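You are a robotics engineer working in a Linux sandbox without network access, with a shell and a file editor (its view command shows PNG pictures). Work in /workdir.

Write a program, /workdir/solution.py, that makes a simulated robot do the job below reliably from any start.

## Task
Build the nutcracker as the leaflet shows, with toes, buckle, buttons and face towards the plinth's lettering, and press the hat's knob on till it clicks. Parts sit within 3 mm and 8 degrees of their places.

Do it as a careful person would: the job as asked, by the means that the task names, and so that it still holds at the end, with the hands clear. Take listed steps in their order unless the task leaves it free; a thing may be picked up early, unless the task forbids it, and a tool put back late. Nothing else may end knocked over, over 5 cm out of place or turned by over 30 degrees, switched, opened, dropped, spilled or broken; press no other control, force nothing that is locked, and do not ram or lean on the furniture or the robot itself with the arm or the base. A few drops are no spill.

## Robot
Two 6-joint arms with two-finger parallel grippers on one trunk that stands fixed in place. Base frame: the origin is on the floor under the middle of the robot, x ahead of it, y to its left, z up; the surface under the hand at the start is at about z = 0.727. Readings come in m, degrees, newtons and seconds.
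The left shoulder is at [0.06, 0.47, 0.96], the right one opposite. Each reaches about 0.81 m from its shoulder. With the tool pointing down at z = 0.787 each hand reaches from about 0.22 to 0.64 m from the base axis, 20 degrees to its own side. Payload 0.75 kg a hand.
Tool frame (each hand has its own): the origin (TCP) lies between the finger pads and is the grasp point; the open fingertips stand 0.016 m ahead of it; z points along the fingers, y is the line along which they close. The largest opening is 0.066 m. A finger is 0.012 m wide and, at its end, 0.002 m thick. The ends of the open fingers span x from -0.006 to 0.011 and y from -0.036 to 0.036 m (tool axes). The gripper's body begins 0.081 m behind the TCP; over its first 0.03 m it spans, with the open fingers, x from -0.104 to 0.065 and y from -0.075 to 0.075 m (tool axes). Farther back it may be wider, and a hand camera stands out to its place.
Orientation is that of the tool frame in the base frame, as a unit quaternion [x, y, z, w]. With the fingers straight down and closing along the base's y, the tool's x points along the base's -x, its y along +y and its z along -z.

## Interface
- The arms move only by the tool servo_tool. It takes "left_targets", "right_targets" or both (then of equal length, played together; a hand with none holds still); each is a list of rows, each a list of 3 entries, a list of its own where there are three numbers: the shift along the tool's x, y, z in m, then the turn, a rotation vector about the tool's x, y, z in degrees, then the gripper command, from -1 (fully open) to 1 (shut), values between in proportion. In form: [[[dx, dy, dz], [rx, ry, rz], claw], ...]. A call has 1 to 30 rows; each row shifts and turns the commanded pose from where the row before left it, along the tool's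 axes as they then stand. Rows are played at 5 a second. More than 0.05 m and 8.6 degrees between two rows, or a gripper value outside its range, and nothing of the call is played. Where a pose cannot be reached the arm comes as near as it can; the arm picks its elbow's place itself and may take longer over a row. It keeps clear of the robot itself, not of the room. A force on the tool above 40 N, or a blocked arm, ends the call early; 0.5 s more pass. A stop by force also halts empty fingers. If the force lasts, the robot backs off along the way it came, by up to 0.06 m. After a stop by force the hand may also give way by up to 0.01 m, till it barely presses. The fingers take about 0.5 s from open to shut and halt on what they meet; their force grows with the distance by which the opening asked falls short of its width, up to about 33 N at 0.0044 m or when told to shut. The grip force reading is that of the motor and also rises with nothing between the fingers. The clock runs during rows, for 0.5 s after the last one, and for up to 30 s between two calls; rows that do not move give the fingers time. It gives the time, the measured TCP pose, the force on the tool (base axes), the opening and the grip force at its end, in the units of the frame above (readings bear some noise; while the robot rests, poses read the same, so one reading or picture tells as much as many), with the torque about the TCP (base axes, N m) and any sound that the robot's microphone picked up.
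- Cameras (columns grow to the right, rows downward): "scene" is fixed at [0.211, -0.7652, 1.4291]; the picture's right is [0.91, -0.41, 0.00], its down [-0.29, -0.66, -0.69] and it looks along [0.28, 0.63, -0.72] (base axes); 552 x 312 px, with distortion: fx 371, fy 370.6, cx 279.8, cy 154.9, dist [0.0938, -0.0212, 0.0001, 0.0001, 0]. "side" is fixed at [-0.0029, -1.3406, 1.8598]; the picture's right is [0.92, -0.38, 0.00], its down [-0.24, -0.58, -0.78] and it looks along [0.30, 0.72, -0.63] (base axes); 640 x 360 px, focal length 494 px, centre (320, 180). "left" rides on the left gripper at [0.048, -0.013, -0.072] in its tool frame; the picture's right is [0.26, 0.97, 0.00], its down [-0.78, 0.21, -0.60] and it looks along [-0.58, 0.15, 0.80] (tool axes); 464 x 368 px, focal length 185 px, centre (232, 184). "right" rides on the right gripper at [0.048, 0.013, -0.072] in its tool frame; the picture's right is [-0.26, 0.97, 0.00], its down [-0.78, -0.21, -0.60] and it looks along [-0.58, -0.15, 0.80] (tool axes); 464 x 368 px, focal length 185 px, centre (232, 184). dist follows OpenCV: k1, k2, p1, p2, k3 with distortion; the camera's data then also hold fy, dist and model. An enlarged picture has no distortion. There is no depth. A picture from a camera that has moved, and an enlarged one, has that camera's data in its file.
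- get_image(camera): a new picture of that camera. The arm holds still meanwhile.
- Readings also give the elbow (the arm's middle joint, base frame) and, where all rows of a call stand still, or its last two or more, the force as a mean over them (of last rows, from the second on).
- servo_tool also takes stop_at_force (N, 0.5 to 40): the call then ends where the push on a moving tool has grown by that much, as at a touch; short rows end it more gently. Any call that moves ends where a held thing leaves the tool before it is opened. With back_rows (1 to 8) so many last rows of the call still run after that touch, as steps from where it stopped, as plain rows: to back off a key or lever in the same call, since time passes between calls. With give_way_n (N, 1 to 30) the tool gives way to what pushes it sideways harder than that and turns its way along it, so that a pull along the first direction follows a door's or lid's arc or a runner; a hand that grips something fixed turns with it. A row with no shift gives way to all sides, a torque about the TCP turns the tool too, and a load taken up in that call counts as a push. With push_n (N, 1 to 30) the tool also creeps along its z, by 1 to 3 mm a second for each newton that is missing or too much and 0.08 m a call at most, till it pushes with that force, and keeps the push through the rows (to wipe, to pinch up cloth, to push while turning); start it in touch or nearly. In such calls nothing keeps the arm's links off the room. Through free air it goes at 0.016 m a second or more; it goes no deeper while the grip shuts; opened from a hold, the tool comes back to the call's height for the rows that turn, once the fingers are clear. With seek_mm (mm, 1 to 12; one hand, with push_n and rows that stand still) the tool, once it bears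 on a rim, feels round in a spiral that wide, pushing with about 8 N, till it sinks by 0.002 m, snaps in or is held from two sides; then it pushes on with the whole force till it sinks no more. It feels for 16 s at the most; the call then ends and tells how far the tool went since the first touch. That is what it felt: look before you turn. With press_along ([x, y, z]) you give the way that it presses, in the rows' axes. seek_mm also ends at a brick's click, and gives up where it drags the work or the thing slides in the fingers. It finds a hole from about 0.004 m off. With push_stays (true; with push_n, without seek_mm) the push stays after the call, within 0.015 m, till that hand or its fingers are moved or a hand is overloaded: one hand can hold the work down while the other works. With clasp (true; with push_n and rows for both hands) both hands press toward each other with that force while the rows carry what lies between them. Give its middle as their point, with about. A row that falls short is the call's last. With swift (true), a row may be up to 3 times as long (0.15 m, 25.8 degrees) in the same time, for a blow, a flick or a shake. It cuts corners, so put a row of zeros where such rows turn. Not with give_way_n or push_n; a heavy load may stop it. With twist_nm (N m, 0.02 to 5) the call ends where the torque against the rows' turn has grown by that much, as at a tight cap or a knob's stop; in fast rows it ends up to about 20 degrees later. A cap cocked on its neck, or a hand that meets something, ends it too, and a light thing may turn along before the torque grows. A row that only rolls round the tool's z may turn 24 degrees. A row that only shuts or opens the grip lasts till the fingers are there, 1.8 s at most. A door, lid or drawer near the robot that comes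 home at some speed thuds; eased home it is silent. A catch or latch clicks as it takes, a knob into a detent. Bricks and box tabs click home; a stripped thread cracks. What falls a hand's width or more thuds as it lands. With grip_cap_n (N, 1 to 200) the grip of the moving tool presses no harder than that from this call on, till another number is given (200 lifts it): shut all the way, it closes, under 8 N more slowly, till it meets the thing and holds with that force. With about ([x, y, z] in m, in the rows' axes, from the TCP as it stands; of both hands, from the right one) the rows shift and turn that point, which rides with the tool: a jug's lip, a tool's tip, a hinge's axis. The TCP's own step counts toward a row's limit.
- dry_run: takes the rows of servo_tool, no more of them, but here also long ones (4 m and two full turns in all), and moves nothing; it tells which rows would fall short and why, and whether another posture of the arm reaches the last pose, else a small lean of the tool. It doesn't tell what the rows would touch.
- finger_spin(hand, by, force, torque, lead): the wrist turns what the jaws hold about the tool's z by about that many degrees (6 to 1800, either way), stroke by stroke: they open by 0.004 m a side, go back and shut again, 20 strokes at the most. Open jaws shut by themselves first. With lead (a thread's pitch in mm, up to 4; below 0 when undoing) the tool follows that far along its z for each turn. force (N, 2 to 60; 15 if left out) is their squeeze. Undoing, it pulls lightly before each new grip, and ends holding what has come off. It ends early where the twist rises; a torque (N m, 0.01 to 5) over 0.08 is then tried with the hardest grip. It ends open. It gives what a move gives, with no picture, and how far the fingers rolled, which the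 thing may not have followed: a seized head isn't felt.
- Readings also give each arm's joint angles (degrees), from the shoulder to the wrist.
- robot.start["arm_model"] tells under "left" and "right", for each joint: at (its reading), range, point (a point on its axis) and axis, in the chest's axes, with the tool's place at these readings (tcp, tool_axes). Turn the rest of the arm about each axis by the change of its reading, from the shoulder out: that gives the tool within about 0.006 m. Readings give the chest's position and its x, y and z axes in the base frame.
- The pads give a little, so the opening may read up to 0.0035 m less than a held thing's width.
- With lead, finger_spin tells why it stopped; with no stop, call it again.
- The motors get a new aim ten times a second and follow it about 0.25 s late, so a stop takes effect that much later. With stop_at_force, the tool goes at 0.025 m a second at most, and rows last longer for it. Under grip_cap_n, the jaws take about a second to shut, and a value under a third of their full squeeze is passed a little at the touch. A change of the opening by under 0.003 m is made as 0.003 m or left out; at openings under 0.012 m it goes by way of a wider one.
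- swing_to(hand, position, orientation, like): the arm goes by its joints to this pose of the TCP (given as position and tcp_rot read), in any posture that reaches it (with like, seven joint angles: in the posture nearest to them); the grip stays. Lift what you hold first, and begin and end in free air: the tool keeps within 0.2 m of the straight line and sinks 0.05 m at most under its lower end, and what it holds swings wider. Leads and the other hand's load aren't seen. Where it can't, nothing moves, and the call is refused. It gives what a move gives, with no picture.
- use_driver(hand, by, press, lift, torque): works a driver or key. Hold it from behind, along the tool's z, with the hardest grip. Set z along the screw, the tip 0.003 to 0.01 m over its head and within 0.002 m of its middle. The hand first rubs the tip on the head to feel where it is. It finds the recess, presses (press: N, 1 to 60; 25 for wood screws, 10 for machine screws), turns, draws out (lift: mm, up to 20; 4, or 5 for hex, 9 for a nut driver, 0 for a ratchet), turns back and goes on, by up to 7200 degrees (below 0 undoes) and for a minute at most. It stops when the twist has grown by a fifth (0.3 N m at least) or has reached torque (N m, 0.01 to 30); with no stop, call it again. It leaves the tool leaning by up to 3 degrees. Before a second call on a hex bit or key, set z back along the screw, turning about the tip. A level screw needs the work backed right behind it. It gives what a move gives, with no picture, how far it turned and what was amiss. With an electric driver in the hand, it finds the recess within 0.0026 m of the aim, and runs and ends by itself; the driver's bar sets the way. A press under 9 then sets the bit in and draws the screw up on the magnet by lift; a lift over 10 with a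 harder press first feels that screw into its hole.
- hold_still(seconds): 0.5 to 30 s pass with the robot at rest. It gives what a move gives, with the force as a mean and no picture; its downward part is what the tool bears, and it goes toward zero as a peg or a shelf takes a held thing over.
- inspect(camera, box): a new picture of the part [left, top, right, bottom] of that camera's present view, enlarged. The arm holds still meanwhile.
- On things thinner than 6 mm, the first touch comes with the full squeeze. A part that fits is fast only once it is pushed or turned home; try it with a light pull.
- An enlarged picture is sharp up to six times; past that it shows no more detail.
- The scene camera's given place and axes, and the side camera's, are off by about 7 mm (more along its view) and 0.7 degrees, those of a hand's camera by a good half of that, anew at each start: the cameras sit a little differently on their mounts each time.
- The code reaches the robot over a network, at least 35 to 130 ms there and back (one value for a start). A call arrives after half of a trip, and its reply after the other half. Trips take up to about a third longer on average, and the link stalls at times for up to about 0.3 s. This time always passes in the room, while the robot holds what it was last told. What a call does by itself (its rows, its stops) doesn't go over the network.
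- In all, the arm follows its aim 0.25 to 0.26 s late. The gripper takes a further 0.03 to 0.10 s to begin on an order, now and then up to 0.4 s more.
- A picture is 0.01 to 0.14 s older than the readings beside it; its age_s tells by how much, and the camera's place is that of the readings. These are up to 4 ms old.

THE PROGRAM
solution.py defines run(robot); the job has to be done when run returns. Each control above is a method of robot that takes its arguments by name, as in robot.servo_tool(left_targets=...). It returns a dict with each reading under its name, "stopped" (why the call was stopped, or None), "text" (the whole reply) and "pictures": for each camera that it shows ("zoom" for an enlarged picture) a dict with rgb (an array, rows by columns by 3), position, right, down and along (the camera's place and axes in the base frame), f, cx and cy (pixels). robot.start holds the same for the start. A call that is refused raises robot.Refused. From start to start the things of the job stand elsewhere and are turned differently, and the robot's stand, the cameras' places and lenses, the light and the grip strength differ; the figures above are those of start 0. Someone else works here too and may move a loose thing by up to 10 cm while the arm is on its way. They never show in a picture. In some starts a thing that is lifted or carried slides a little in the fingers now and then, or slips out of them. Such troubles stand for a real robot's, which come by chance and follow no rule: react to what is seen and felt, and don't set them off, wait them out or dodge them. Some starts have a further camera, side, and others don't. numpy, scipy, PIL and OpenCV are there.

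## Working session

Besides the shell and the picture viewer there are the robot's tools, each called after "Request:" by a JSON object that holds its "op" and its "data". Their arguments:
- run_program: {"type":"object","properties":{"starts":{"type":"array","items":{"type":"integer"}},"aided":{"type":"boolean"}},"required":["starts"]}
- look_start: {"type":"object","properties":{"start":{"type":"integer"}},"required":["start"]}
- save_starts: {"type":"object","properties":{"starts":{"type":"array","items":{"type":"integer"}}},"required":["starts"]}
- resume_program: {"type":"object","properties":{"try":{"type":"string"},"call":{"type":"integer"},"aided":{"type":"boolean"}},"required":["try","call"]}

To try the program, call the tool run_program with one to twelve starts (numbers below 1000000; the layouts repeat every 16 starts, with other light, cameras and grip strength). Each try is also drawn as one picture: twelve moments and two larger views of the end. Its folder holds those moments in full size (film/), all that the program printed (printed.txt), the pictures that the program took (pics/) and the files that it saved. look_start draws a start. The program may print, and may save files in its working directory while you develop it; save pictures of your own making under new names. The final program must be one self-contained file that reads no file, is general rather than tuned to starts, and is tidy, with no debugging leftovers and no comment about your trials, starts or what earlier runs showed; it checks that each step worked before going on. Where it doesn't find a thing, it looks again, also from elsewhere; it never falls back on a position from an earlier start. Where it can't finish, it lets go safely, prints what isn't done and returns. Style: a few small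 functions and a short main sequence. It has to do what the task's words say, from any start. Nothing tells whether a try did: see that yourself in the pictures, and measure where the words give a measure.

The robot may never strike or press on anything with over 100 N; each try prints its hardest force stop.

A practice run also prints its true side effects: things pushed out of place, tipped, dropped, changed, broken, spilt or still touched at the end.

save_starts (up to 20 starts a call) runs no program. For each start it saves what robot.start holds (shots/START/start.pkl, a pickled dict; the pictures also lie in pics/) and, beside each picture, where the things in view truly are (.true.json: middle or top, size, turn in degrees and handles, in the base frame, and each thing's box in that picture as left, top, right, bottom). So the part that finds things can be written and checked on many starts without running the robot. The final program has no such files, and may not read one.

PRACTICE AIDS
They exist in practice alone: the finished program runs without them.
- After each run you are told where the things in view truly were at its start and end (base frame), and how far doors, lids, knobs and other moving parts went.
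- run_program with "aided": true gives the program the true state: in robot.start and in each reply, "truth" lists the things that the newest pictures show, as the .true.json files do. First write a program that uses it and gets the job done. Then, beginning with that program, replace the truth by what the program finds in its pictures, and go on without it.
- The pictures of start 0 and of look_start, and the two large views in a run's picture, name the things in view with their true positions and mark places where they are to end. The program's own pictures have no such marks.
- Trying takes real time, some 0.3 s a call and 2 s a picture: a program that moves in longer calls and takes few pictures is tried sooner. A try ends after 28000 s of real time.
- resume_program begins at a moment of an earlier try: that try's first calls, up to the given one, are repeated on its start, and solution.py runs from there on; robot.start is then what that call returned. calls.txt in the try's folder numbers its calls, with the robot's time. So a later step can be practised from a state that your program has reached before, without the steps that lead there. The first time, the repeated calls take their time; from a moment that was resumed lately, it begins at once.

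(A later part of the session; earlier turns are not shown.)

```bash
cd /workdir && ./py tmp/short.py $(ls runs | tail -1 | cut -c1-3)
```

```text
##### 030_start34
calibrated 0.0 17 of 18 work0.625 survey arm67 leg64 head62 knob62(t88) skirt61(t23) hat58 chest57 boot55 leg53 arm52 drum50 boot47(t86) cpu 49
0 boot w244: o08 o39 E1=44/100(d8)(r63) L90f(4.3)>rest r17(d6) Trouble: the boot is no longer in its place. work0.625 survey arm68 knob67(t89) leg64 arm64 head63 hat63 leg60 boot60 chest59 skirt59(t23) boot51(t87) drum49 cpu 95
0 boot w391: o13 o50 E3=49/95 L80fs(5.7)>rest r39 r44.. h59 E7=57/89 L60s(1.8) r44 r49 S10=52(r8),57 S11=51(r4),57 n1.0 n0.9vvvvvvvvvvvvvvvvvv S12=41(r8),55 SITS0.3/7.2 E13=66/98(r14) S14=40(r19),62 SITS0.6/2.6
1 boot w632: E15=73/92 L10(0.8) r62 r67....... S18=51,55 S19=50,55 n1.7 n0.6v~91vvvvvvvvvvvvvvvv S20=47(d3),57(d2) SITS0.3/0.3
2 leg w753: E21=75 L20(0.6) r80 r76 S24=64,50(d2) S25=57,52 n0.7 n0.8vvvvvvvvvvvv S26=71,63 SITS0.3/0.0
3 leg w863: E27=78 L20(0.7) r71 r56 S30=53,53 S31=53,55 n1.3 n1.3vv~44v~42v~40v~38v~36vv~32v~30vvvvvv S32=65,57 SITS0.2/0.1
4 skirt w1093: E33=71/83 L30(0.7) r50 r48 S36=48,61 S37=47,60 n0.6 n0.9vvv S38=47,60 SITS0.8/0.3
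5 chest w1175: E39=62/80 R30(5.0)>rest r45 r04(d8) Trouble: the chest is no longer in its place. work0.587 survey arm67 knob66(t87) hat65 head63 chest62(t90) arm59 drum53 cpu 164
5 chest w1336: E42=73/70 R80fX(25.2)>rest r65 r64 Trouble: the chest is not in the fingers. work0.633 survey arm71 arm65 hat63 knob62(t88) chest62(t90) head62 drum52 cpu 204
5 chest w1502: E45=72/68 R100s(11.3)>rest r66 r62...... h63 E49=73/72 L80f(2.7) r67 r67 S52=53,50 S53=50,48 n0.5 n0.3vv S54=62,53 SITS0.8/1.3
6 arm w1705: E55=65 R50fs(3.2) r67 r58 S58=55,64 S59=56,63 n0.7 n0.9vvvvv~42vvvvvvvvvvvvvvv S60=58,47 SITS0.3/0.1
7 arm w1950: E61=66 R60fs(3.4) r67 r63. S64=60,61 S65=62,59 n1.3 n1.3vvvvvvvv S66=59,68 SITS0.2/0.1
8 head w2116: E67=58/16 R50(0.9) r53 r43 S70=50,52 S71=47,54 n0.8 n1.4v S72=53,57 SITS0.5/0.7
9 hat w2220: E73=72 L30(0.5) r53 r57 S76=53(d12),42(d2) S77=53,50 n0.3 n0.2vvv S78=62,56 SITS0.5/0.2
10 knob w2318: o13 o46 E79=53/50 R70s(4.0) r68(d3) r50 S82=52,55 S83=53,55 n1.0 n0.5vv SOUND 'snap'p S84=62,58 SITS0.4/0.3
11 drum w2397: E85=62 L20(4.2)>rest r53 r49... h52 E89=58 R50(1.6) r50 r34 S92=52,67 S93=50,65 n2.8 n0.6vv S94=54,63 SITS1.0/1.2 The nutcracker is built and its knob has clicked. VERDICT OK bo1/-5 bo1/+0 le1 le1 sk1/+1 ch1/+1 ar2 ar2 he2/-1 ha1 kn1 dr1
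== end call 1322 pics 394 cpu 249 wall 2536 mem 757
##### 030_start37
calibrated 0.0 18 of 18 work0.647 survey boot73 boot68 chest65 arm65 arm63 leg62(t88) hat57 head57 drum56(t90) knob56(t88) leg52 skirt51 cpu 44
0 boot w246: E1=57/90(r25) L30f(1.0) r51 r62 S4=44,74 S5=45,77 n0.9 n0.9v~87vvvvvvvv~55vvvvvvvvvvvvv S6=40(r5),66 SITS0.7/4.9
1 boot w412: E7=60/86 L40(3.6)>rest r72 r66 h60 E11=68/87 R20(0.7) r41(r3) r43... S14=52,50 S15=57,50 n0.8 n1.1vvvvvvvvvvvvvvvvvvvv S16=42(r6),55 SITS0.4/5.9 o07 o09 E17=44/94(d5)(r177) S18=20(r10),60 Trouble: the boot or the plinth is not where it should be. work0.53 survey arm66 chest62 boot59 arm58 leg58(t91) knob57(t90) leg57 hat55 head54(t87) skirt54 drum54(t90) cpu 100
1 boot w722: E19=54/97 S20=45,59 SITS0.5/7.9 R20(0.8) r35(r4) r39 S23=46,55 S24=48,58 n1.1 n0.9vvvvvvvvvvvvvvvvv S25=35,54 SITS0.3/1.0
2 leg w880: E26=66 L40f(0.9) r71 r62... S29=57,69 S30=59,68 n1.0 n0.3vvvvvvvvvvv S31=71,54 SITS0.1/0.0
3 leg w985: E32=61/99(d39)(r180) L60s(6.8)>rest r73 r64 h63 E36=67 R20(0.7) r52 r47. S39=56,57 S40=53,57 n0.6 n0.8vv~47vvvv~34v~31v~26vvvvvv S41=60,53 SITS0.3/0.1
4 skirt w1223: E42=59/79 L50(8.4)>rest r41(r3) r30... grip0.05/0.0429 h35(d4)(r17) E46=58/82(r8) R30(2.4) r51 r51 S49=46,57 S50=46,57 n1.3 n0.4vvv S51=49,54 SITS0.6/0.6
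5 chest w1367: E52=68/76 R20(0.6) r37 r31 S55=43(d7)(r4),45 S56=42,51 n0.9 n0.3v S57=51,52 SITS1.1/0.7
6 arm w1454: E58=62 R30s(2.9) r62 r60 S61=67,50 S62=61,50 n0.9 n2.4vvvvvvvvvvvvv S63=54(d4),44 SITS0.6/0.1
7 arm w1587: E64=58 R20fs(2.2) r74 r67 S67=63,53 S68=65,55 n0.2 n0.2vvvvvvvv S69=53,47 SITS0.4/0.3
8 head w1711: o11 o48 E70=51/76(r46) R90f(6.3)>rest r46 r48. h41 E74=60/65 R40f(3.0)>rest r28 r23. h31(d4)(r17) E78=55/92(r16) R30(0.5) r58(r4) r53 S81=44,48 S82=43,50 n1.3 n0.4vv S83=47,48 SITS0.4/0.8
9 hat w1975: E84=72 R30(0.5) r66 r64.. SOUND 'thud' Trouble: the hat is not in the fingers. work0.645 survey knob63(t90) hat62 drum51(t90) cpu 177
9 hat w2114: E87=75 R30(0.5) r68 r65... S90=57,50(d2)(r3) S91=60,45 n0.8 n1.0v S92=59,57 SITS0.2/0.9
10 knob w2201: E93=59 R80s(5.4) r53 r48 S96=47,58 S97=47,61 n0.8 n1.0vvp SOUND 'snap'p S98=54,54 SITS0.1/0.6
11 drum w2325: E99=61 L70s(5.3) r48 r48. S102=52,59 S103=52,55 n0.7 n0.3vv S104=58,44 SITS0.9/0.3 The nutcracker is built and its knob has clicked. VERDICT FAIL bo1/+4 bo1/+0 le1 le1t180 sk1/+0 ch1/+1 ar2 ar2 he1/+3 ha1 kn1 dr1
== end call 1383 pics 377 cpu 195 wall 2428 mem 768
##### 030_start42
calibrated 0.0 18 of 19 work0.549 survey leg73 boot69 leg64 arm64 chest62 skirt59 head58 boot57 hat53 arm50 drum47 knob40(t89) cpu 34
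0 boot w235: E1=77/85 L40(1.0) r66 r61(r5). S4=53(r5),61 S5=51,61 n1.4 n0.7vvvvvvvvvvvvvvvvvvvvvv S6=43(r5),58 SITS0.4/5.1 o02 o23 E7=52/100(r178) S8=36,57 SITS0.3/176.3 R30f(3.7)>rest r27(r7) r40...... h38(r17) E12=59/76(r165) R20f(0.9) r27 r55 S15=59,63 S16=57,62 n1.4 n0.5vvvvvvvvvvvvvvv S17=48(r5),58 SITS0.5/4.6
1 boot w614: E18=65/95 L40(3.0) r57(r3) r57.. S21=53,60 S22=49,57 n0.8 n1.3vvvvvvvvvvvvv S23=53(r3),53 SITS0.5/3.6
2 leg w732: E24=80 L40(0.8) r75 r50 S27=54,59 S28=61,59 n0.6 n0.8vvvvvvvvvvv S29=78,58 SITS0.5/0.2
3 leg w830: E30=80 L40(2.0) r77 r53. S33=68,62 S34=68,61 n1.9 n1.4vvvvv~29vvvvv S35=78,58 SITS0.1/0.1
4 skirt w953: E36=61/89 L40(1.0) r54 r33 S39=46,58 S40=45,58 n0.5 n0.5vv~1v S41=51,59 SITS0.6/0.2
5 chest w1059: E42=74/75 R0(4.1)>rest r75 r74........ h73 E46=66/77 L40(0.6) r42 r35. S49=45,48 S50=42,47 n0.8 n0.7vv S51=54,54 SITS1.0/0.4
6 arm w1226: E52=69 R30s(2.6) r70 r72 S55=63,59 S56=64,59 n0.5 n0.7vvvvvvvv~14vvv S57=56,56 SITS0.4/0.1
7 arm w1384: E58=60 R30s(2.8) r58 r60 S61=62,60 S62=61,57 n0.5 n3.2vvvvvvvvvvvvv~6v S63=54,53(r3) SITS0.4/0.4
8 head w1563: E64=55/96(r151) R40(0.7) r31 r22(r3).. grip0.042/0.0469 Trouble: the head is not in the fingers. work0.548 survey hat63 head61 knob53(t87) drum44 cpu 100
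8 head w1706: E67=55/98(r118) R30f(1.0) r38 r30 S70=48(r13),64 S71=45(r13),63 n1.0 n1.4 S72=47(r14),53(d2) SITS0.5/13.5 o0 o0 E73=45/98(r108) S74=40(r12),47(d3) SITS0.5/109.3 R60(0.8) r26(r4) r30 S77=39(r13),51 S78=47(r24),48 n0.6 n0.2vv S79=45,61 SITS0.6/1.2
9 hat w1971: E80=75 R40f(0.5) r63 r73 S83=71,48(d3) S84=71,50 n0.6 n0.4vv S85=66,53(r2) SITS0.2/1.0
10 knob w2099: o06 o47 E86=51/37 R90fs(11.8)>rest r70 r62 h51 E90=57/40 R70s(4.1) r70 r63..... S93=49,64 S94=52(r3),61 n0.6 n0.2vvpp SOUND 'snap'p S95=68,56 SITS0.0/0.6
11 drum w2309: E96=56 L20f(3.2)>rest r82 r65. h55 E100=59 R30f(0.7) r57 r86.... S103=73,52 S104=69,50 n1.9 n1.0vv~2v S105=65,61 SITS0.9/1.4 The nutcracker is built and its knob has clicked. VERDICT OK bo1/+3 bo1/-2 le1 le1 sk1/+0 ch1/+2 ar2 ar3 he1/+2 ha1 kn1 dr1
== end call 1342 pics 347 cpu 138 wall 2508 mem 755
##### 030_start45
calibrated 0.0 18 of 19 work0.62 survey arm71 chest69 leg69(t179) boot67 hat66 boot60 head57 arm57 leg57(t89) knob57(t92) skirt54 drum46 cpu 36
0 boot w244: E1=72/83 L40(1.1) r67 r62 S4=62,60 S5=61,60 n0.8 n0.2vvvvvvvvvvvvvvvvvvvvvv S6=30,58 SITS0.4/1.2
1 boot w375: E7=68/80 L10f(0.8) r53(r3) r51...... S10=68(r4),58 S11=69,59 n0.2 n0.2vvvvvvvvvvvv S12=53(r4),57(d2) SITS0.6/3.6
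2 leg w475: E13=77 Trouble: no grasp takes the leg to its place. work0.603 survey leg72 arm69 leg63(t89) knob62(t82) chest58 skirt57 arm55 head53 drum46 hat44 cpu 74
2 leg w595: E14=73 L30(0.7) r74 r64 S17=57,53 S18=57,53 n0.6 n1.0vvvvvvvvv S19=71,54 SITS0.4/0.1
3 leg w702: E20=67/99(d40)(r180) L70s(2.1) r79 r69 S23=53,58 S24=52,57 n1.1 n0.6vvvvvvvv S25=60,57 SITS0.4/0.1
4 skirt w791: o51 o31 E26=52/84 R50X(23.8)>rest r41 r37 Trouble: the skirt is not in the fingers. work0.622 survey arm73 chest68 arm67 hat62 knob59(t86) head53 drum48 skirt47 cpu 117
4 skirt w932: E29=68/84 Trouble: no grasp takes the skirt to its place. work0.596 survey arm74 arm64 skirt61 hat59 chest58 knob56(t95) head55 drum45 cpu 138
4 skirt w1047: E30=58/85 Trouble: no grasp takes the skirt to its place. VERDICT FAIL bo0/+3 bo1/-3 le1 le1t180 sk280/-36 ch324/+75 ar353 ar347 he237/-99 ha349 kn370t90 dr328
== end call 725 pics 285 cpu 143 wall 1142 mem 749
##### 030_start46
calibrated 0.0 18 of 19 work0.574 survey chest76 skirt70 hat68 arm67 leg62(t87) boot62 arm54 knob54(t12) drum52(t89) boot49 leg48(t179) head46(t89) cpu 67
0 boot w286: o42 o12 E1=49/85 L0(0.6) r52(r4) r56. S4=59,59 S5=58,60 n0.2 n0.5vvvvvvvvvvvvvvvvvv S6=43,51 SITS0.7/2.0
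1 boot w409: E7=74/83 L0f(0.6) r59 r50.. S10=55,52 S11=56,54 n0.4 n1.3vvvvvvvvvvvvvvv S12=57,57 SITS0.5/2.8
2 leg w527: E13=79 Trouble: no grasp takes the leg to its place. work0.6 survey chest71 arm70 hat67 arm64 skirt63 leg61(t87) knob59 leg58 drum52(t89) head49(t89) cpu 130
2 leg w665: E14=79 L10(0.6) r78 r70.. S17=66,56 S18=68,55 n0.9 n0.4vvvvvvvvvvv S19=77,64 SITS0.3/0.1
3 leg w775: E20=67/99 L120fs(7.8)>rest r72 r64.. h58 E24=78/100(d39)(r180) L70fs(2.1) r70 r62. S27=58,50 S28=62,50 n1.1 n1.1vvvvvvvvv S29=63,60 SITS0.3/0.1
4 skirt w943: E30=60/78 L0(0.5) r65 r61. S33=58,54 S34=60,54 n0.6 n0.9vvvv S35=60,49 SITS0.3/0.3
5 chest w1021: E36=60/78 R50(0.8) r47 r34..... S39=59,53 S40=58,57 n1.6 n1.8vv S41=58,56 SITS1.2/2.0
6 arm w1105: E42=54 R40s(3.0) r70 r69 S45=59,51 S46=58,49 n0.7 n0.8vvvvvvvvvvvv S47=51,57 SITS0.6/0.2
7 arm w1244: E48=65 R60fs(3.5) r62 r58 S51=57,63 S52=58,61 n2.1 n0.4vvvvvvvvvvv S53=53,59 SITS0.9/0.4
8 head w1383: o11 o36 E54=36/96(r20) L110X(26.6)>rest r34(d3) r38 grip0.042/0.039 h39(r15) E58=64/78(r6) R70fs(2.9) r52 r38(d3).. grip0.042/0.0474 S61=59(d3)(r9),52 S62=57,48 n0.8 n0.3vv~0 S63=65,49 SITS0.3/1.1
9 hat w1642: E64=66 L20(0.5) r66 r61...... S67=62,55 S68=62,59 n0.6 n0.5vv S69=69,54 SITS0.9/0.5
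10 knob w1743: o18 o63 E70=63/100(d11)(r112) R70s(4.5) r73 r62..... S73=54,64 S74=54,63 n0.9 n0.8vpp SOUND 'snap'p S75=64,58 SITS0.1/0.2
11 drum w1881: o06 o41 E76=43/71 L50s(1.4) r46 r46 S79=48,66 S80=47,66 n1.7 n4.7vv~4v S81=51,61 SITS1.5/1.4 The nutcracker is built and its knob has clicked. VERDICT FAIL bo1/+1 bo1/+1 le1 le1t180 sk1/+0 ch1/-1 ar2 ar2 he1/-4 ha1 kn1 dr0
== end call 1090 pics 295 cpu 199 wall 2041 mem 756
##### 030_start47
calibrated 0.0 18 of 20 work0.613 survey leg64(t180) skirt64(t30) hat63 knob61(t88) head59 chest59 arm57 leg57(t90) arm57 boot56 boot54(t87) drum45 cpu 52
0 boot w278: o17 o42 E1=45/97(r121) L80fs(8.8)>rest r35 r36... h38(r17) E5=66/97(d8)(r140) L40fs(2.5) r30(d3) r26(d5)(r7)... Trouble: the boot is not in the fingers. work0.603 survey leg69(t88) knob66(t89) skirt65(t30) leg63 head62 arm60 hat59 boot58 arm56 chest52 drum47 boot37(t89) cpu 128
0 boot w527: E8=64/84(r33) L50fs(4.0) r55 r50 S11=63,63 S12=62,63 n0.7 n1.1vvvvvvvvvvvvvvvvvv S13=49,65 SITS0.6/2.4
1 boot w672: E14=68/99 L20f(0.6) r70(d4) r57(r4). S17=67(r8),59 S18=67,61 n0.8 n1.0vvvvvvvvvvvvvvvv S19=50(r4),53 SITS0.7/3.9
2 leg w791: E20=75 L10(0.6) r64 r49. S23=57,49 S24=58,49 n0.7 n0.5vvvvvvvvv S25=73,59 SITS0.4/0.1
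3 leg w884: E26=84/100(d40)(r180) L70fs(2.2) r67 r40 S29=56,47 S30=55,48 n0.6 n1.4vv~47vvvvvvvvvv S31=65,55 SITS0.3/0.0
4 skirt w1026: E32=66/90 L60s(8.6)>rest r49 r36 Trouble: the skirt is not in the fingers. work0.596 survey hat65 skirt64(t26) arm64 knob62(t89) head59 arm56 chest50 drum44 cpu 167
4 skirt w1154: E35=66/87 L60s(8.3)>rest r44 r38. h42 o41 o3 E39=51/76 L0f(0.5) r48 r51. S42=55,55 S43=57,54 n1.1 n0.7vvv S44=57,55 SITS0.4/0.4
5 chest w1312: E45=61/85 R20(3.7)>rest r53 r47. h45 E49=72/80 L20(0.4) r43 r34 S52=58,51 S53=58,50 n2.1 n1.3vv S54=62,54(r2) SITS0.9/2.6
6 arm w1460: E55=70 R40s(2.9) r70 r68 S58=55,59 S59=56,59 n0.5 n1.6vvvvvvv S60=47,61 SITS0.7/0.5
7 arm w1576: E61=67 R50s(3.3) r60 r59 S64=59,55 S65=61,52 n1.8 n1.1vvvvvvvvvvv S66=53,55 SITS0.3/0.3
8 head w1710: o37 o34 E67=44/98(r159) R40(0.9) r37 r30 S70=34,51 S71=33(r17),46 n0.9 n0.8vv S72=28(r19),59 SITS0.2/18.6 E73=55/56(r122) S74=50,57 SITS0.6/141.7 L30(1.0) r53 r44. S77=49,53 S78=46,56 n1.2 n0.8vv S79=52,52 SITS0.7/0.2
9 hat w1986: E80=64 L20(0.5) r53 r51 S83=49,52 S84=51,49 n0.6 n0.8vv S85=49,48 SITS0.9/1.0
10 knob w2091: E86=67 R70s(4.2) r67 r56. S89=46,60 S90=44,56 n0.5 n0.9vp SOUND 'snap'p S91=54(r4),54 SITS0.6/3.3
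11 drum w2210: o51 o50 E92=53 L40f(0.7) r57 r44.. S95=55,60 S96=53,57 n0.1 n0.8vv S97=63,53 SITS1.0/1.4 The nutcracker is built and its knob has clicked. VERDICT FAIL bo0/-1 bo0/+2 le1 le1t180 sk1/+0 ch2/+0 ar2 ar2 he2/-2 ha2 kn1 dr1
== end call 1297 pics 369 cpu 224 wall 2309 mem 756
```

```bash
cd /workdir && ls && wc -l src/*.py && cat src/a_geometry.py src/b_parts.py
```

```text
P.pkl
P_old.pkl
__pycache__
build.py
dev.py
devrun.py
exp1.py
exp2.py
exp3.py
final.py
gather.py
kin.py
pics
pm.py
py
redo.py
resume.txt
runs
shots
simworld.py
solution.py
src
start0
tmp
truth.pkl
  168 src/a_geometry.py
   59 src/b_parts.py
  243 src/c_vision.py
  254 src/d_arm.py
  109 src/e_planning.py
  129 src/f_bench.py
   99 src/g_calibration.py
  163 src/h_finding.py
  187 src/i_handling.py
   76 src/j_main.py
 1487 total
import collections
import copy
import functools
import itertools

import cv2
import numpy as np
from scipy import ndimage
from scipy.optimize import least_squares
from scipy.sparse.csgraph import dijkstra
from scipy.spatial import ConvexHull
from scipy.spatial.transform import Rotation

MM, DEG = 0.001, np.pi / 180
X, Y, Z = np.eye(3)
norm, inv = np.linalg.norm, np.linalg.inv


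# ---------------------------------------------------------------- poses

def pose(turn=(0, 0, 0), at=(0, 0, 0)):
    """A 4x4 pose from a rotation (vector or matrix) and a position."""
    T, turn = np.eye(4), np.asarray(turn, float)
    T[:3, :3] = turn if turn.ndim == 2 else cv2.Rodrigues(turn)[0]
    T[:3, 3] = at
    return T


def spin(axis, angles):
    """The poses that turn about an axis by each of the angles."""
    K, angles = np.pad(np.cross(np.eye(3), axis), (0, 1)), np.asarray(angles, float)[..., None, None]
    return np.eye(4) + np.sin(angles) * K + (1 - np.cos(angles)) * (K @ K)


def apply(T, points):
    return np.asarray(points) @ T[:3, :3].T + T[:3, 3]


def unit(v):
    return v / (norm(v, axis=-1, keepdims=True) + 1e-12)


def moved(T, step):
    """T shifted by step[:3] and turned about its own origin by step[3:]."""
    return pose(pose(step[3:])[:3, :3] @ T[:3, :3], T[:3, 3] + step[:3])


def raised(T, height):
    return pose(at=height * Z) @ T


def offset(A, B):
    """The step that moves pose A to pose B."""
    turn = Rotation.from_matrix(B[..., :3, :3] @ np.swapaxes(A[..., :3, :3], -1, -2))
    return np.concatenate([B[..., :3, 3] - A[..., :3, 3], turn.as_rotvec()], -1)


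def spread(*sigmas):
    """The weight matrix of a pose that is known to so many mm (3 values) and degrees (3 values)."""
    return np.diag((np.repeat(sigmas, 6 // len(sigmas)) * np.repeat([MM, DEG], 3)) ** -2.0)


# ---------------------------------------------------------------- shapes

PAINTS = dict(none=(150, 130, 110), table=(175, 140, 100), grey=(130, 131, 135), green=(50, 115, 65),
              black=(42, 42, 42), gold=(175, 135, 50), white=(225, 222, 218), red=(165, 42, 42),
              wood=(215, 175, 125), pale=(240, 225, 195), blue=(55, 85, 155),
              skin=(205, 155, 125), hole=(70, 55, 40))
PAINT = {name: i for i, name in enumerate(PAINTS)}


def lathe(*profile, at=(0, 0), oval=1.0, arc=(0, 360)):
    """Corner points of a round solid from (radius, height) pairs; arc is in degrees from the front (-y)."""
    count = int(np.ceil((arc[1] - arc[0]) / (9 if max(profile)[0] > 9 else 18)))
    angles = np.linspace(*arc, count + 1) * DEG
    return [(at[0] + r * np.sin(a), at[1] - oval * r * np.cos(a), z) for r, z in profile for a in angles]


def block(xs, ys, zs):
    return list(itertools.product(xs, ys, zs))


class Shape:
    """A union of convex, painted solids (given in mm), with points along their edges."""

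    def __init__(self, spacing, *solids):
        self.solids, self.corners, edges = [], [], []
        for paint, points in solids:
            hull = ConvexHull(np.array(points) * MM)
            box = np.r_[np.c_[np.eye(3), -hull.max_bound], np.c_[-np.eye(3), hull.min_bound]]
            self.solids.append((PAINT[paint], np.unique(np.r_[hull.equations, box].round(7), axis=0)))
            self.corners.append(hull.points)
            edges += self.edge_points(hull, spacing * MM)
        self.points, self.tangents, self.left, self.right = np.reshape(edges, (-1, 4, 3)).transpose(1, 0, 2)
        self.sharp = (self.left * self.right).sum(1) < np.cos(25 * DEG)
        self.corners = np.vstack(self.corners)
        self.half = np.ptp(self.corners, axis=0) / 2
        self.middle = self.corners.min(0) + self.half
        self.radius = norm(self.corners - self.middle, axis=1).max()
        spaced = np.unique(self.points // (12 * MM), axis=0, return_index=True)[1]
        self.balls = np.c_[self.points[spaced], np.full(len(spaced), 2 * MM)]

    @staticmethod
    def edge_points(hull, spacing):
        for face, (corners, neighbours) in enumerate(zip(hull.simplices, hull.neighbors)):
            for k, other in enumerate(neighbours):
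                left, right = hull.equations[[face, other], :3]
                if other > face and left @ right < 0.99999:
                    a, b = hull.points[np.delete(corners, k)]
                    count = int(norm(b - a) / spacing + 0.8)
                    for i in range(count):
                        yield a + (b - a) * (i + 0.5) / count, unit(b - a), left, right


class Body:
    """A shape at a pose; a camera is a body without a shape."""

    def __init__(self, shape, T, name=''):
        self.shape, self.pose, self.name = shape, T, name

    @property
    def middle(self):
        return apply(self.pose, self.shape.middle)

    @property
    def corners(self):
        return apply(self.pose, self.shape.corners)


def cast(bodies, origin, rays):
    """For each ray: 1 / depth, paint and index of the body that it meets first."""
    near, paint, which = np.zeros(len(rays)), np.zeros(len(rays), int), np.full(len(rays), -1)
    directions = unit(rays)
    for index, body in enumerate(bodies):
        to = body.middle - origin
        reach = to @ to - body.shape.radius ** 2
        chosen = np.flatnonzero(directions @ to > (np.sqrt(reach) if reach > 0 else -np.inf))
        if not len(chosen):
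            continue
        start = np.r_[(origin - body.pose[:3, 3]) @ body.pose[:3, :3], 1]
        local = (rays[chosen] @ body.pose[:3, :3]).T.astype(np.float32)
        for colour, planes in body.shape.solids:
            height = planes @ start + 1e-12
            if height.max() > 0:
                scaled = (planes[:, :3] / -height[:, None]).astype(np.float32)
                enter, leave = (scaled[height > 0] @ local).min(0), (scaled[height < 0] @ local).max(0)
                hit = (enter > leave) & (enter > near[chosen])
                near[chosen[hit]], paint[chosen[hit]], which[chosen[hit]] = enter[hit], colour, index
    return near, paint, which


def clearance(balls, bodies, enough=30 * MM):
    """How far each set of balls (..., ball, [x, y, z, radius]) stays from the bodies, up to enough."""
    flat = balls.reshape(-1, 4).astype(np.float32)
    gaps = np.full(len(flat), enough)
    for body in bodies:
        to_local = inv(body.pose @ pose(at=body.shape.middle)).astype(np.float32)
        local = to_local[:3, :3] @ flat[:, :3].T + to_local[:3, 3:]
        near = np.flatnonzero((np.abs(local) - body.shape.half[:, None]).max(0) < flat[:, 3] + gaps)
        points = np.vstack([local[:, near] + body.shape.middle[:, None], np.ones(len(near))]).astype(np.float32)
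        for _, planes in body.shape.solids if len(near) else []:
            gaps[near] = np.minimum(gaps[near], (planes.astype(np.float32) @ points).max(0) - flat[near, 3])
    return gaps.reshape(balls.shape[:-1]).min(-1)


def room(points, bodies):
    """How far points are from the bodies, up to 0.1 m."""
    return clearance(np.insert(points, 3, 0, -1)[..., None, :], bodies, 0.1)


# ---------------------------------------------------------------- the kit (mm; every front faces -y)

def disc(paint, radius, low, high, **more):
    return paint, lathe((radius, low), (radius, high), **more)


def peg(radius, low, high, at=(0, 0)):
    return 'wood', lathe((radius, low), (radius, high - 1.2), (radius - 1, high), at=at)


def slab(paint, xs, ys, zs, spacing=1000):
    return Shape(spacing, (paint, block(xs, ys, zs)))


SIDES = (-1, 1)
BOARD = slab('grey', (-330, 330), (-150, 150), (-12, 0), 5)
LEAFLET = Shape(1000, ('white', block((-215, 215), (-5, 40), (0, 22))),
                ('white', block((-210, 210), (15, 195), (0,)) + block((-210, 210), (150, 195), (268,))))
PLINTH = Shape(2, ('green', block((-85, 85), (-59.9, 59.9), (0, 29.7))), disc('wood', 17.1, 20, 29.72, at=(55, -25)),
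               *[peg(3, 29.7, 125, (14 * s, 10)) for s in SIDES])
SHAPES = dict(
    boot=Shape(1, disc('black', 12, 0, 37), disc('gold', 12.5, 36, 41.8), disc('hole', 3.25, -0.02, 41.82),
               ('black', [p for y in (0, -19) for p in lathe((8, 0), (8, 9), (7.7, 10.3), (7.1, 11.2), (6.2, 11.8),
                                                               (5, 12.1), at=(0, y))])),
    leg=Shape(1, ('white', lathe((10.8, 0), (11.6, 0.9), (11.6, 39), (10.8, 39.9))), disc('hole', 3.1, -0.02, 39.92)),
    skirt=Shape(1, ('red', lathe((29, 0), (29, 23.4), (25, 24.1), oval=0.72)), disc('black', 29.1, 14.5, 23.4, oval=0.72),
                ('gold', block((-6, 6), (-22.3, -15), (14.2, 22.7))), ('wood', block((-9.9, 9.9), (-5.9, 5.9), (24.1, 34.5)))),
    chest=Shape(1, disc('red', 25.8, 0, 47, oval=0.77), peg(5, 54.7, 67),
                ('red', block((-52, 52), (-6.4, 6.4), (47, 54.7)) + block((-45.6, 45.6), (-12.8, 12.8), (47, 54.7))),
                *[disc('gold', 26.5, z - 0.8, z + 0.8, oval=0.77, arc=(-28, 28)) for z in (10, 23, 36)],
                *[disc('wood', 8.7, 48, 54.72, at=(39 * s, 0)) for s in SIDES],
                *[disc('none', 7.7, 46.98, 54.74, at=(39 * s, 0)) for s in SIDES]),
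    arm=Shape(1, disc('white', 7.4, 0, 11.7), disc('gold', 7.4, 11.7, 16.6), disc('red', 7.4, 16.6, 62),
              ('gold', lathe((11, 62), (11, 74), (7, 78)))),
    head=Shape(1, disc('white', 21, 0.6, 40.6), disc('pale', 20.7, 0, 41.2), peg(5, 41.2, 51.7), disc('hole', 5.2, -0.04, 5),
               disc('skin', 21.1, 8.5, 40.6, arc=(-63, 63)),
               ('skin', [(x, -z, y + 23.3) for x, y, z in lathe((3, 20), (1.7, 27.4))]),
               *[disc('black', 21.2, 16.3, 19.6, arc=sorted((5 * s, 32 * s))) for s in SIDES],
               *[disc('blue', 21.2, 28.3, 32.3, arc=sorted((18.5 * s, 28.5 * s))) for s in SIDES]),
    hat=Shape(1, ('black', lathe((22, 1), (22, 38.7), (20.1, 40.8))), disc('black', 23.9, 0, 3.4),
              disc('gold', 22.2, 6.9, 12.1), disc('pale', 20.1, 30, 40.82), peg(3, 40.8, 48.8)),
    knob=Shape(0.8, ('gold', lathe((7, 0), (7.9, 1), (7.9, 13.5), (6.5, 17), (2, 23))), disc('hole', 3.4, -0.02, 5)),
    drum=Shape(1, ('gold', lathe((15.2, 0), (15.9, 3.7))), disc('blue', 15.9, 3.7, 30.7), disc('gold', 16, 30.7, 34.9),
               disc('white', 16, 34.9, 35)))

# Where each kind is gripped: the height on its axis, and its half widths there along x and y.
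WAISTS = dict(boot=(32, 12, 12), leg=(28, 11.6, 11.6), skirt=(18, 29, 21.5), chest=(34, 25.8, 20), arm=(71, 11, 11),
              head=(28, 21, 21), hat=(26, 22, 22), knob=(10, 8, 8), drum=(26, 16, 16))
KEYED = ('boot', 'skirt', 'chest', 'head')

# The leaflet's steps: the part, what it goes on, its seat there, and how far it slides down to that seat.
STEPS = [('boot', 'plinth', (-14, 10, 30), 95), ('boot', 'plinth', (14, 10, 30), 95),
         ('leg', 'plinth', (-14, 10, 72), 53), ('leg', 'plinth', (14, 10, 72), 53),
         ('skirt', 'plinth', (0, 10, 112), 13), ('chest', 'skirt', (0, 0, 25), 10),
         ('arm', 'chest', (-39, 0, -7), 62), ('arm', 'chest', (39, 0, -7), 62),
         ('head', 'chest', (0, 0, 55), 12), ('hat', 'head', (0, 0, 42), 10), ('knob', 'hat', (0, 0, 41), 8),
         ('drum', 'plinth', (55, -25, 22), 8)]
```

```bash
cd /workdir && cat src/c_vision.py
```

```text
# ---------------------------------------------------------------- measuring poses in pictures

BY_JOINTS = spread(0.3, 0.06)  # how well a calibrated arm tells where its camera is
TONES = np.array([[0.3, 0.5, 0.2], [1.0, -1.0, 0.0], [0.4, 0.4, -0.8]], np.float32)


def tones(rgb):
    """Lightness, redness and yellowness on a log scale, on which shade changes little but the first."""
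    return np.log(np.asarray(rgb, np.float32) + 40) @ TONES.T


PAINT_TONES = tones(list(PAINTS.values()))
TRUST = np.array([dict(none=0, pale=0.4, wood=0.6, gold=0.6, green=0.6).get(paint, 0.9) for paint in PAINTS])  # glare bleaches some


def sample(image, pixels):
    pixels = np.clip(pixels, -9, 9999).astype(np.float32)
    return cv2.remap(image, pixels, None, cv2.INTER_LINEAR, None, cv2.BORDER_REPLICATE).astype(np.float32)


def join(first, second, axis):
    """Two pictures as one, the brighter dimmed to match the other along their seam."""
    gain = np.median((first.take(-1, axis) + 1.0) / (second.take(0, axis) + 1.0))
    return np.uint8(np.concatenate([first / max(gain, 1), second * min(gain, 1.0)], axis))


def camera_pose(picture):
    axes = np.c_[picture['right'], picture['down'], picture['along']]
    return pose(Rotation.from_matrix(axes).as_matrix(), picture['position'])


class View:
    """A picture, with the camera (eye) that took it."""

    def __init__(self, picture, eye):
        self.rgb, self.eye, self.f = picture['rgb'], eye, picture['f']
        self.centre = np.array([picture['cx'], picture['cy']]) - 0.5
        self.size = np.array(self.rgb.shape[1::-1])
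        self.smooth = cv2.GaussianBlur(np.asarray(self.rgb, np.uint8), (0, 0), 0.7)

    def through(self, eye):
        """This view with another eye."""
        view = copy.copy(self)
        view.eye = eye
        return view

    def around(self, point, radius):
        """The piece of this view within a radius of a point."""
        pixel, depth = self.project(point)
        low, high = (np.clip(pixel + side * radius * self.f / depth, 0, self.size).astype(int) for side in SIDES)
        cx, cy = self.centre + 0.5 - low
        return View(dict(rgb=self.rgb[low[1]:high[1], low[0]:high[0]], f=self.f, cx=cx, cy=cy), self.eye)

    @functools.lru_cache(8)
    def blurred(self, pixels):
        return tones(cv2.GaussianBlur(self.smooth, (0, 0), pixels / 2))

    def project(self, points):
        local = (points - self.eye.pose[:3, 3]) @ self.eye.pose[:3, :3]
        depth = np.maximum(local[..., 2:], 1e-4)
        return self.f * local[..., :2] / depth + self.centre, depth[..., 0]

    def rays(self, pixels):
        return np.c_[(pixels - self.centre) / self.f, np.ones(len(pixels))] @ self.eye.pose[:3, :3].T

    def cast(self, bodies, pixels):
        return cast(bodies + getattr(self.eye, 'blockers', []), self.eye.pose[:3, 3], self.rays(pixels))

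    def shows(self, points, margin=4):
        pixels = self.project(points)[0]
        return ((pixels > margin) & (pixels < self.size - margin)).all(-1)


class Outline:
    """The edges of a body that a view should show, and the steps in colour found across each of them."""

    def __init__(self, view, body, scene, spacing=0.0):
        self.view, self.body, shape = view, body, body.shape
        sight = apply(inv(body.pose), view.eye.pose[:3, 3]) - shape.points
        left, right = (shape.left * sight).sum(1) > 0, (shape.right * sight).sum(1) > 0
        pixels, depth = view.project(apply(body.pose, shape.points))
        inside = ((pixels > 3) & (pixels < view.size - 4)).all(1)
        index = np.flatnonzero(inside & ((left != right) | (shape.sharp & left)))
        self.scale = view.f / depth[index].mean() if len(index) else 0
        index = index[np.unique((pixels[index] // max(2, spacing * self.scale)) @ [1, 1000], return_index=True)[1]]
        pixels, depth = pixels[index], depth[index]
        along = unit(view.project(apply(body.pose, shape.points[index] + 1e-4 * shape.tangents[index]))[0] - pixels)
        across = along[:, ::-1] * [1, -1]
        sides = view.cast(scene, np.vstack([pixels - 0.4 * across, pixels + 0.4 * across]))
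        near, paint, _ = (side.reshape(2, -1) for side in sides)
        seen = near.min(0) * (depth * (1 - 1 / view.f) - 0.1 * MM) < 1
        self.index, self.along, self.across, self.paint = index[seen], along[seen], across[seen], paint[:, seen]
        self.points = shape.points[self.index]
        self.plainness = np.clip(norm(PAINT_TONES[self.paint[1]] - PAINT_TONES[self.paint[0]], axis=1) / 0.3, 0.15, 1)

    def search(self, reach):
        """Rate every place within reach (pixels) across each edge point as the place of that edge."""
        self.start = self.view.project(apply(self.body.pose, self.points))[0]
        steps = np.arange(-reach - 2, reach + 3)
        line = self.start[:, None] + steps[:, None] * self.across[:, None]
        colours = sum(sample(self.view.smooth, line + k * self.along[:, None]) for k in (-1.2, 0, 1.2)) / 3
        strength = norm(colours[:, 2:] - colours[:, :-2], axis=2)
        before, here, after = strength[:, :-2], strength[:, 1:-1], strength[:, 2:]
        self.places = steps[2:-2] + np.clip(0.5 * (after - before) / (np.abs(2 * here - before - after) + 1e-6), -1, 1)
        tone = tones(colours)
        self.merit = ((here >= before) & (here > after)) * self.rate(tone[:, 4:] - tone[:, :-4])

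    def rate(self, change):
        """How well steps in tone across the edge points suit the paints on their two sides, from 0 to 1."""
        wanted = PAINT_TONES[self.paint[1]] - PAINT_TONES[self.paint[0]]
        wanted[:, 0] *= np.where((np.abs(wanted[:, 0]) > 0.6) | (self.paint == PAINT['black']).any(0), 0.6, 0.1)
        agreement = (change @ wanted[..., None])[..., 0] / (norm(wanted, axis=1)[:, None] ** 2 + 0.01)
        trust = np.minimum(norm(wanted, axis=1) / 0.2, TRUST[self.paint].min(0))[:, None]
        contrast = change ** 2 @ np.ones(3, np.float32)
        return contrast / (contrast + 0.08 ** 2) * (1 - trust + trust * np.clip(3 * agreement, 0, 1))

    def score(self, world, blur):
        """How well the edges suit the picture, blurred by that length, at each of many placings (point, placing)."""
        step, pixels = max(1, round(blur * self.scale)), self.view.project(world)[0]
        sides = [sample(self.view.blurred(step), pixels + k * step * self.across[:, None]) for k in (-1, 1)]
        return self.rate(0.4 * (sides[1] - sides[0])).sum(0)

    def match(self, width):
        """For each point at the present poses: how many pixels off its best edge lies, and how good that is."""
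        pixels = self.view.project(apply(self.body.pose, self.points))[0]
        misses = self.places - ((pixels - self.start) * self.across).sum(1)[:, None]
        rating = self.merit * np.exp(-0.5 * (misses / width) ** 2)
        best = np.arange(len(pixels)), rating.argmax(1)
        return misses[best], rating[best]

    def slopes(self):
        """How the points move across their edges with a step of the body, and with one of the eye."""
        T, eye, world = self.body.pose, self.view.eye.pose, apply(self.body.pose, self.points)
        pixels, depth = self.view.project(world)
        shift = np.c_[self.view.f * self.across, -((pixels - self.view.centre) * self.across).sum(1)] / depth[:, None]
        shift = shift @ eye[:3, :3].T
        turn = np.cross(world - T[:3, 3], shift)
        rounded = np.abs(turn @ T[:3, 2]) < 0.17 * norm(self.points[:, :2], axis=1) * norm(shift, axis=1)
        turn -= np.outer(turn @ T[:3, 2] * rounded, T[:3, 2])
        return np.c_[shift, turn], -np.c_[shift, np.cross(world - eye[:3, 3], shift)]

    def information(self):
        """The weight matrix that these edges promise for the body's pose."""
        slopes = self.slopes()[0]
        return (slopes.T * 5 * self.plainness) @ slopes


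def solve(outlines, priors, widths):
    """Move the bodies and eyes in priors ({body: (pose, weight matrix)}) till the outlines fit; gives the covariance."""
    slot = {body: slice(6 * i, 6 * i + 6) for i, body in enumerate(priors)}
    for width in widths:
        H, g = np.zeros((6 * len(slot),) * 2), np.zeros(6 * len(slot))
        for body, (T, weight) in priors.items():
            H[slot[body], slot[body]], g[slot[body]] = weight, weight @ offset(body.pose, T)
        for outline in outlines:
            pixels = max(0.8, width * outline.scale)
            miss, weight = outline.match(pixels)
            J = np.zeros((len(miss), len(g)))
            for body, slopes in zip((outline.body, outline.view.eye), outline.slopes()):
                if body in slot:
                    J[:, slot[body]] = slopes
            weighted = J.T * weight / pixels ** 2
            H, g = H + weighted @ J, g + weighted @ miss
        step = np.linalg.solve(H, g)
        for body in priors:
            body.pose = moved(body.pose, step[slot[body]])
    return inv(H)


def outlines_of(views, bodies, scene, reach):
    outlines = [Outline(view, body, scene) for view in views for body in bodies]
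    outlines = [outline for outline in outlines if len(outline.points) > 3]
    for outline in outlines:
        outline.search(int(np.clip(2 * reach * outline.scale, 3, 60)))
    return outlines


def grid(reach, step, axes=(X, Y, Z)):
    """Shifts along the axes, one step apart, out to reach."""
    line = np.arange(-round(reach / step), round(reach / step) + 1) * step
    shifts = np.array(list(itertools.product(line, repeat=len(axes)))) @ np.array(axes)
    return shifts[norm(shifts, axis=1) < 1.05 * reach]


def sweep(views, bodies, scene, shifts, blur):
    """Of the given shifts of the bodies, the one that suits the views best, and its score."""
    total, count = np.zeros(len(shifts)), 10
    for outline in (Outline(view, body, scene, 2 * blur) for view in views for body in bodies):
        if len(outline.points):
            total += outline.score(apply(outline.body.pose, outline.points)[:, None] + shifts, blur)
            count += len(outline.points)
    return shifts[(total - norm(shifts, axis=1)).argmax()], total.max() / count


def fit(views, bodies, scene, priors, reach):
    """Fit the bodies' edges to the views, from poses that are off by up to about reach."""
    while True:
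        outlines = outlines_of(views, bodies, scene, reach)
        covariance = solve(outlines, priors, reach * np.geomspace(1, 0.25, 6))
        if reach < 0.6 * MM:
            return outlines, covariance
        reach /= 3


def support(outlines, body):
    """The share of a body's edges that the pictures bear out."""
    its = [outline for outline in outlines if outline.body is body]
    return sum(each.match(1.0)[1] @ each.plainness for each in its) / (sum(each.plainness.sum() for each in its) + 8)


def likeness(views, body, scene):
    """How well the colours within a body's outline suit its paints, from 0 to 1."""
    ratings = [0]
    for view in views:
        corners = np.clip(view.project(body.corners)[0], 0, view.size - 1)
        pixels = np.dstack(np.meshgrid(*np.linspace(corners.min(0), corners.max(0), 24).T)).reshape(-1, 2)
        _, paint, which = view.cast(scene, pixels)
        wanted = PAINT_TONES[paint]
        leeway = [0.65, 0.09, 0.09] + np.outer(norm(wanted[:, 1:], axis=1), [0, 0.3, 0.3])
        colours = sample(view.smooth, pixels[None])[0]
        alike, glare = np.exp(-0.5 * norm((tones(colours) - wanted) / leeway, axis=1) ** 2), colours[:, 0] > 245
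        ratings += list(np.maximum(alike, 0.5 * glare)[which == scene.index(body)])
    return np.mean(ratings)


def search(views, body, scene, poses, shifts, blur, weight, eyes=()):
    """Fit a body, and the given eyes for the while, from the best of some poses swept over the shifts; rates the fit."""
    swept, fitted, eyes = [], [], {eye: (eye.pose, BY_JOINTS) for eye in eyes}
    for body.pose in poses:
        shift, score = sweep(views, [body], scene, shifts, blur)
        swept.append((score, pose(at=shift) @ body.pose))
    for _, body.pose in sorted(swept, key=lambda found: -found[0])[:4]:
        outlines, _ = fit(views, [body], scene, {body: (body.pose, weight), **eyes}, 2 * blur)
        edges = sum(outline.plainness.sum() for outline in outlines)
        fitted.append((support(outlines, body) * likeness(views, body, scene) ** 0.5, edges, body.pose))
        for eye in eyes:
            eye.pose = eyes[eye][0]
    par = max(rating for rating, *_ in fitted) / 2
    best, _, body.pose = max(fitted, key=lambda found: (found[0] - par) * found[1])
    trace('search', body, fitted)  #DEV
    return best
```

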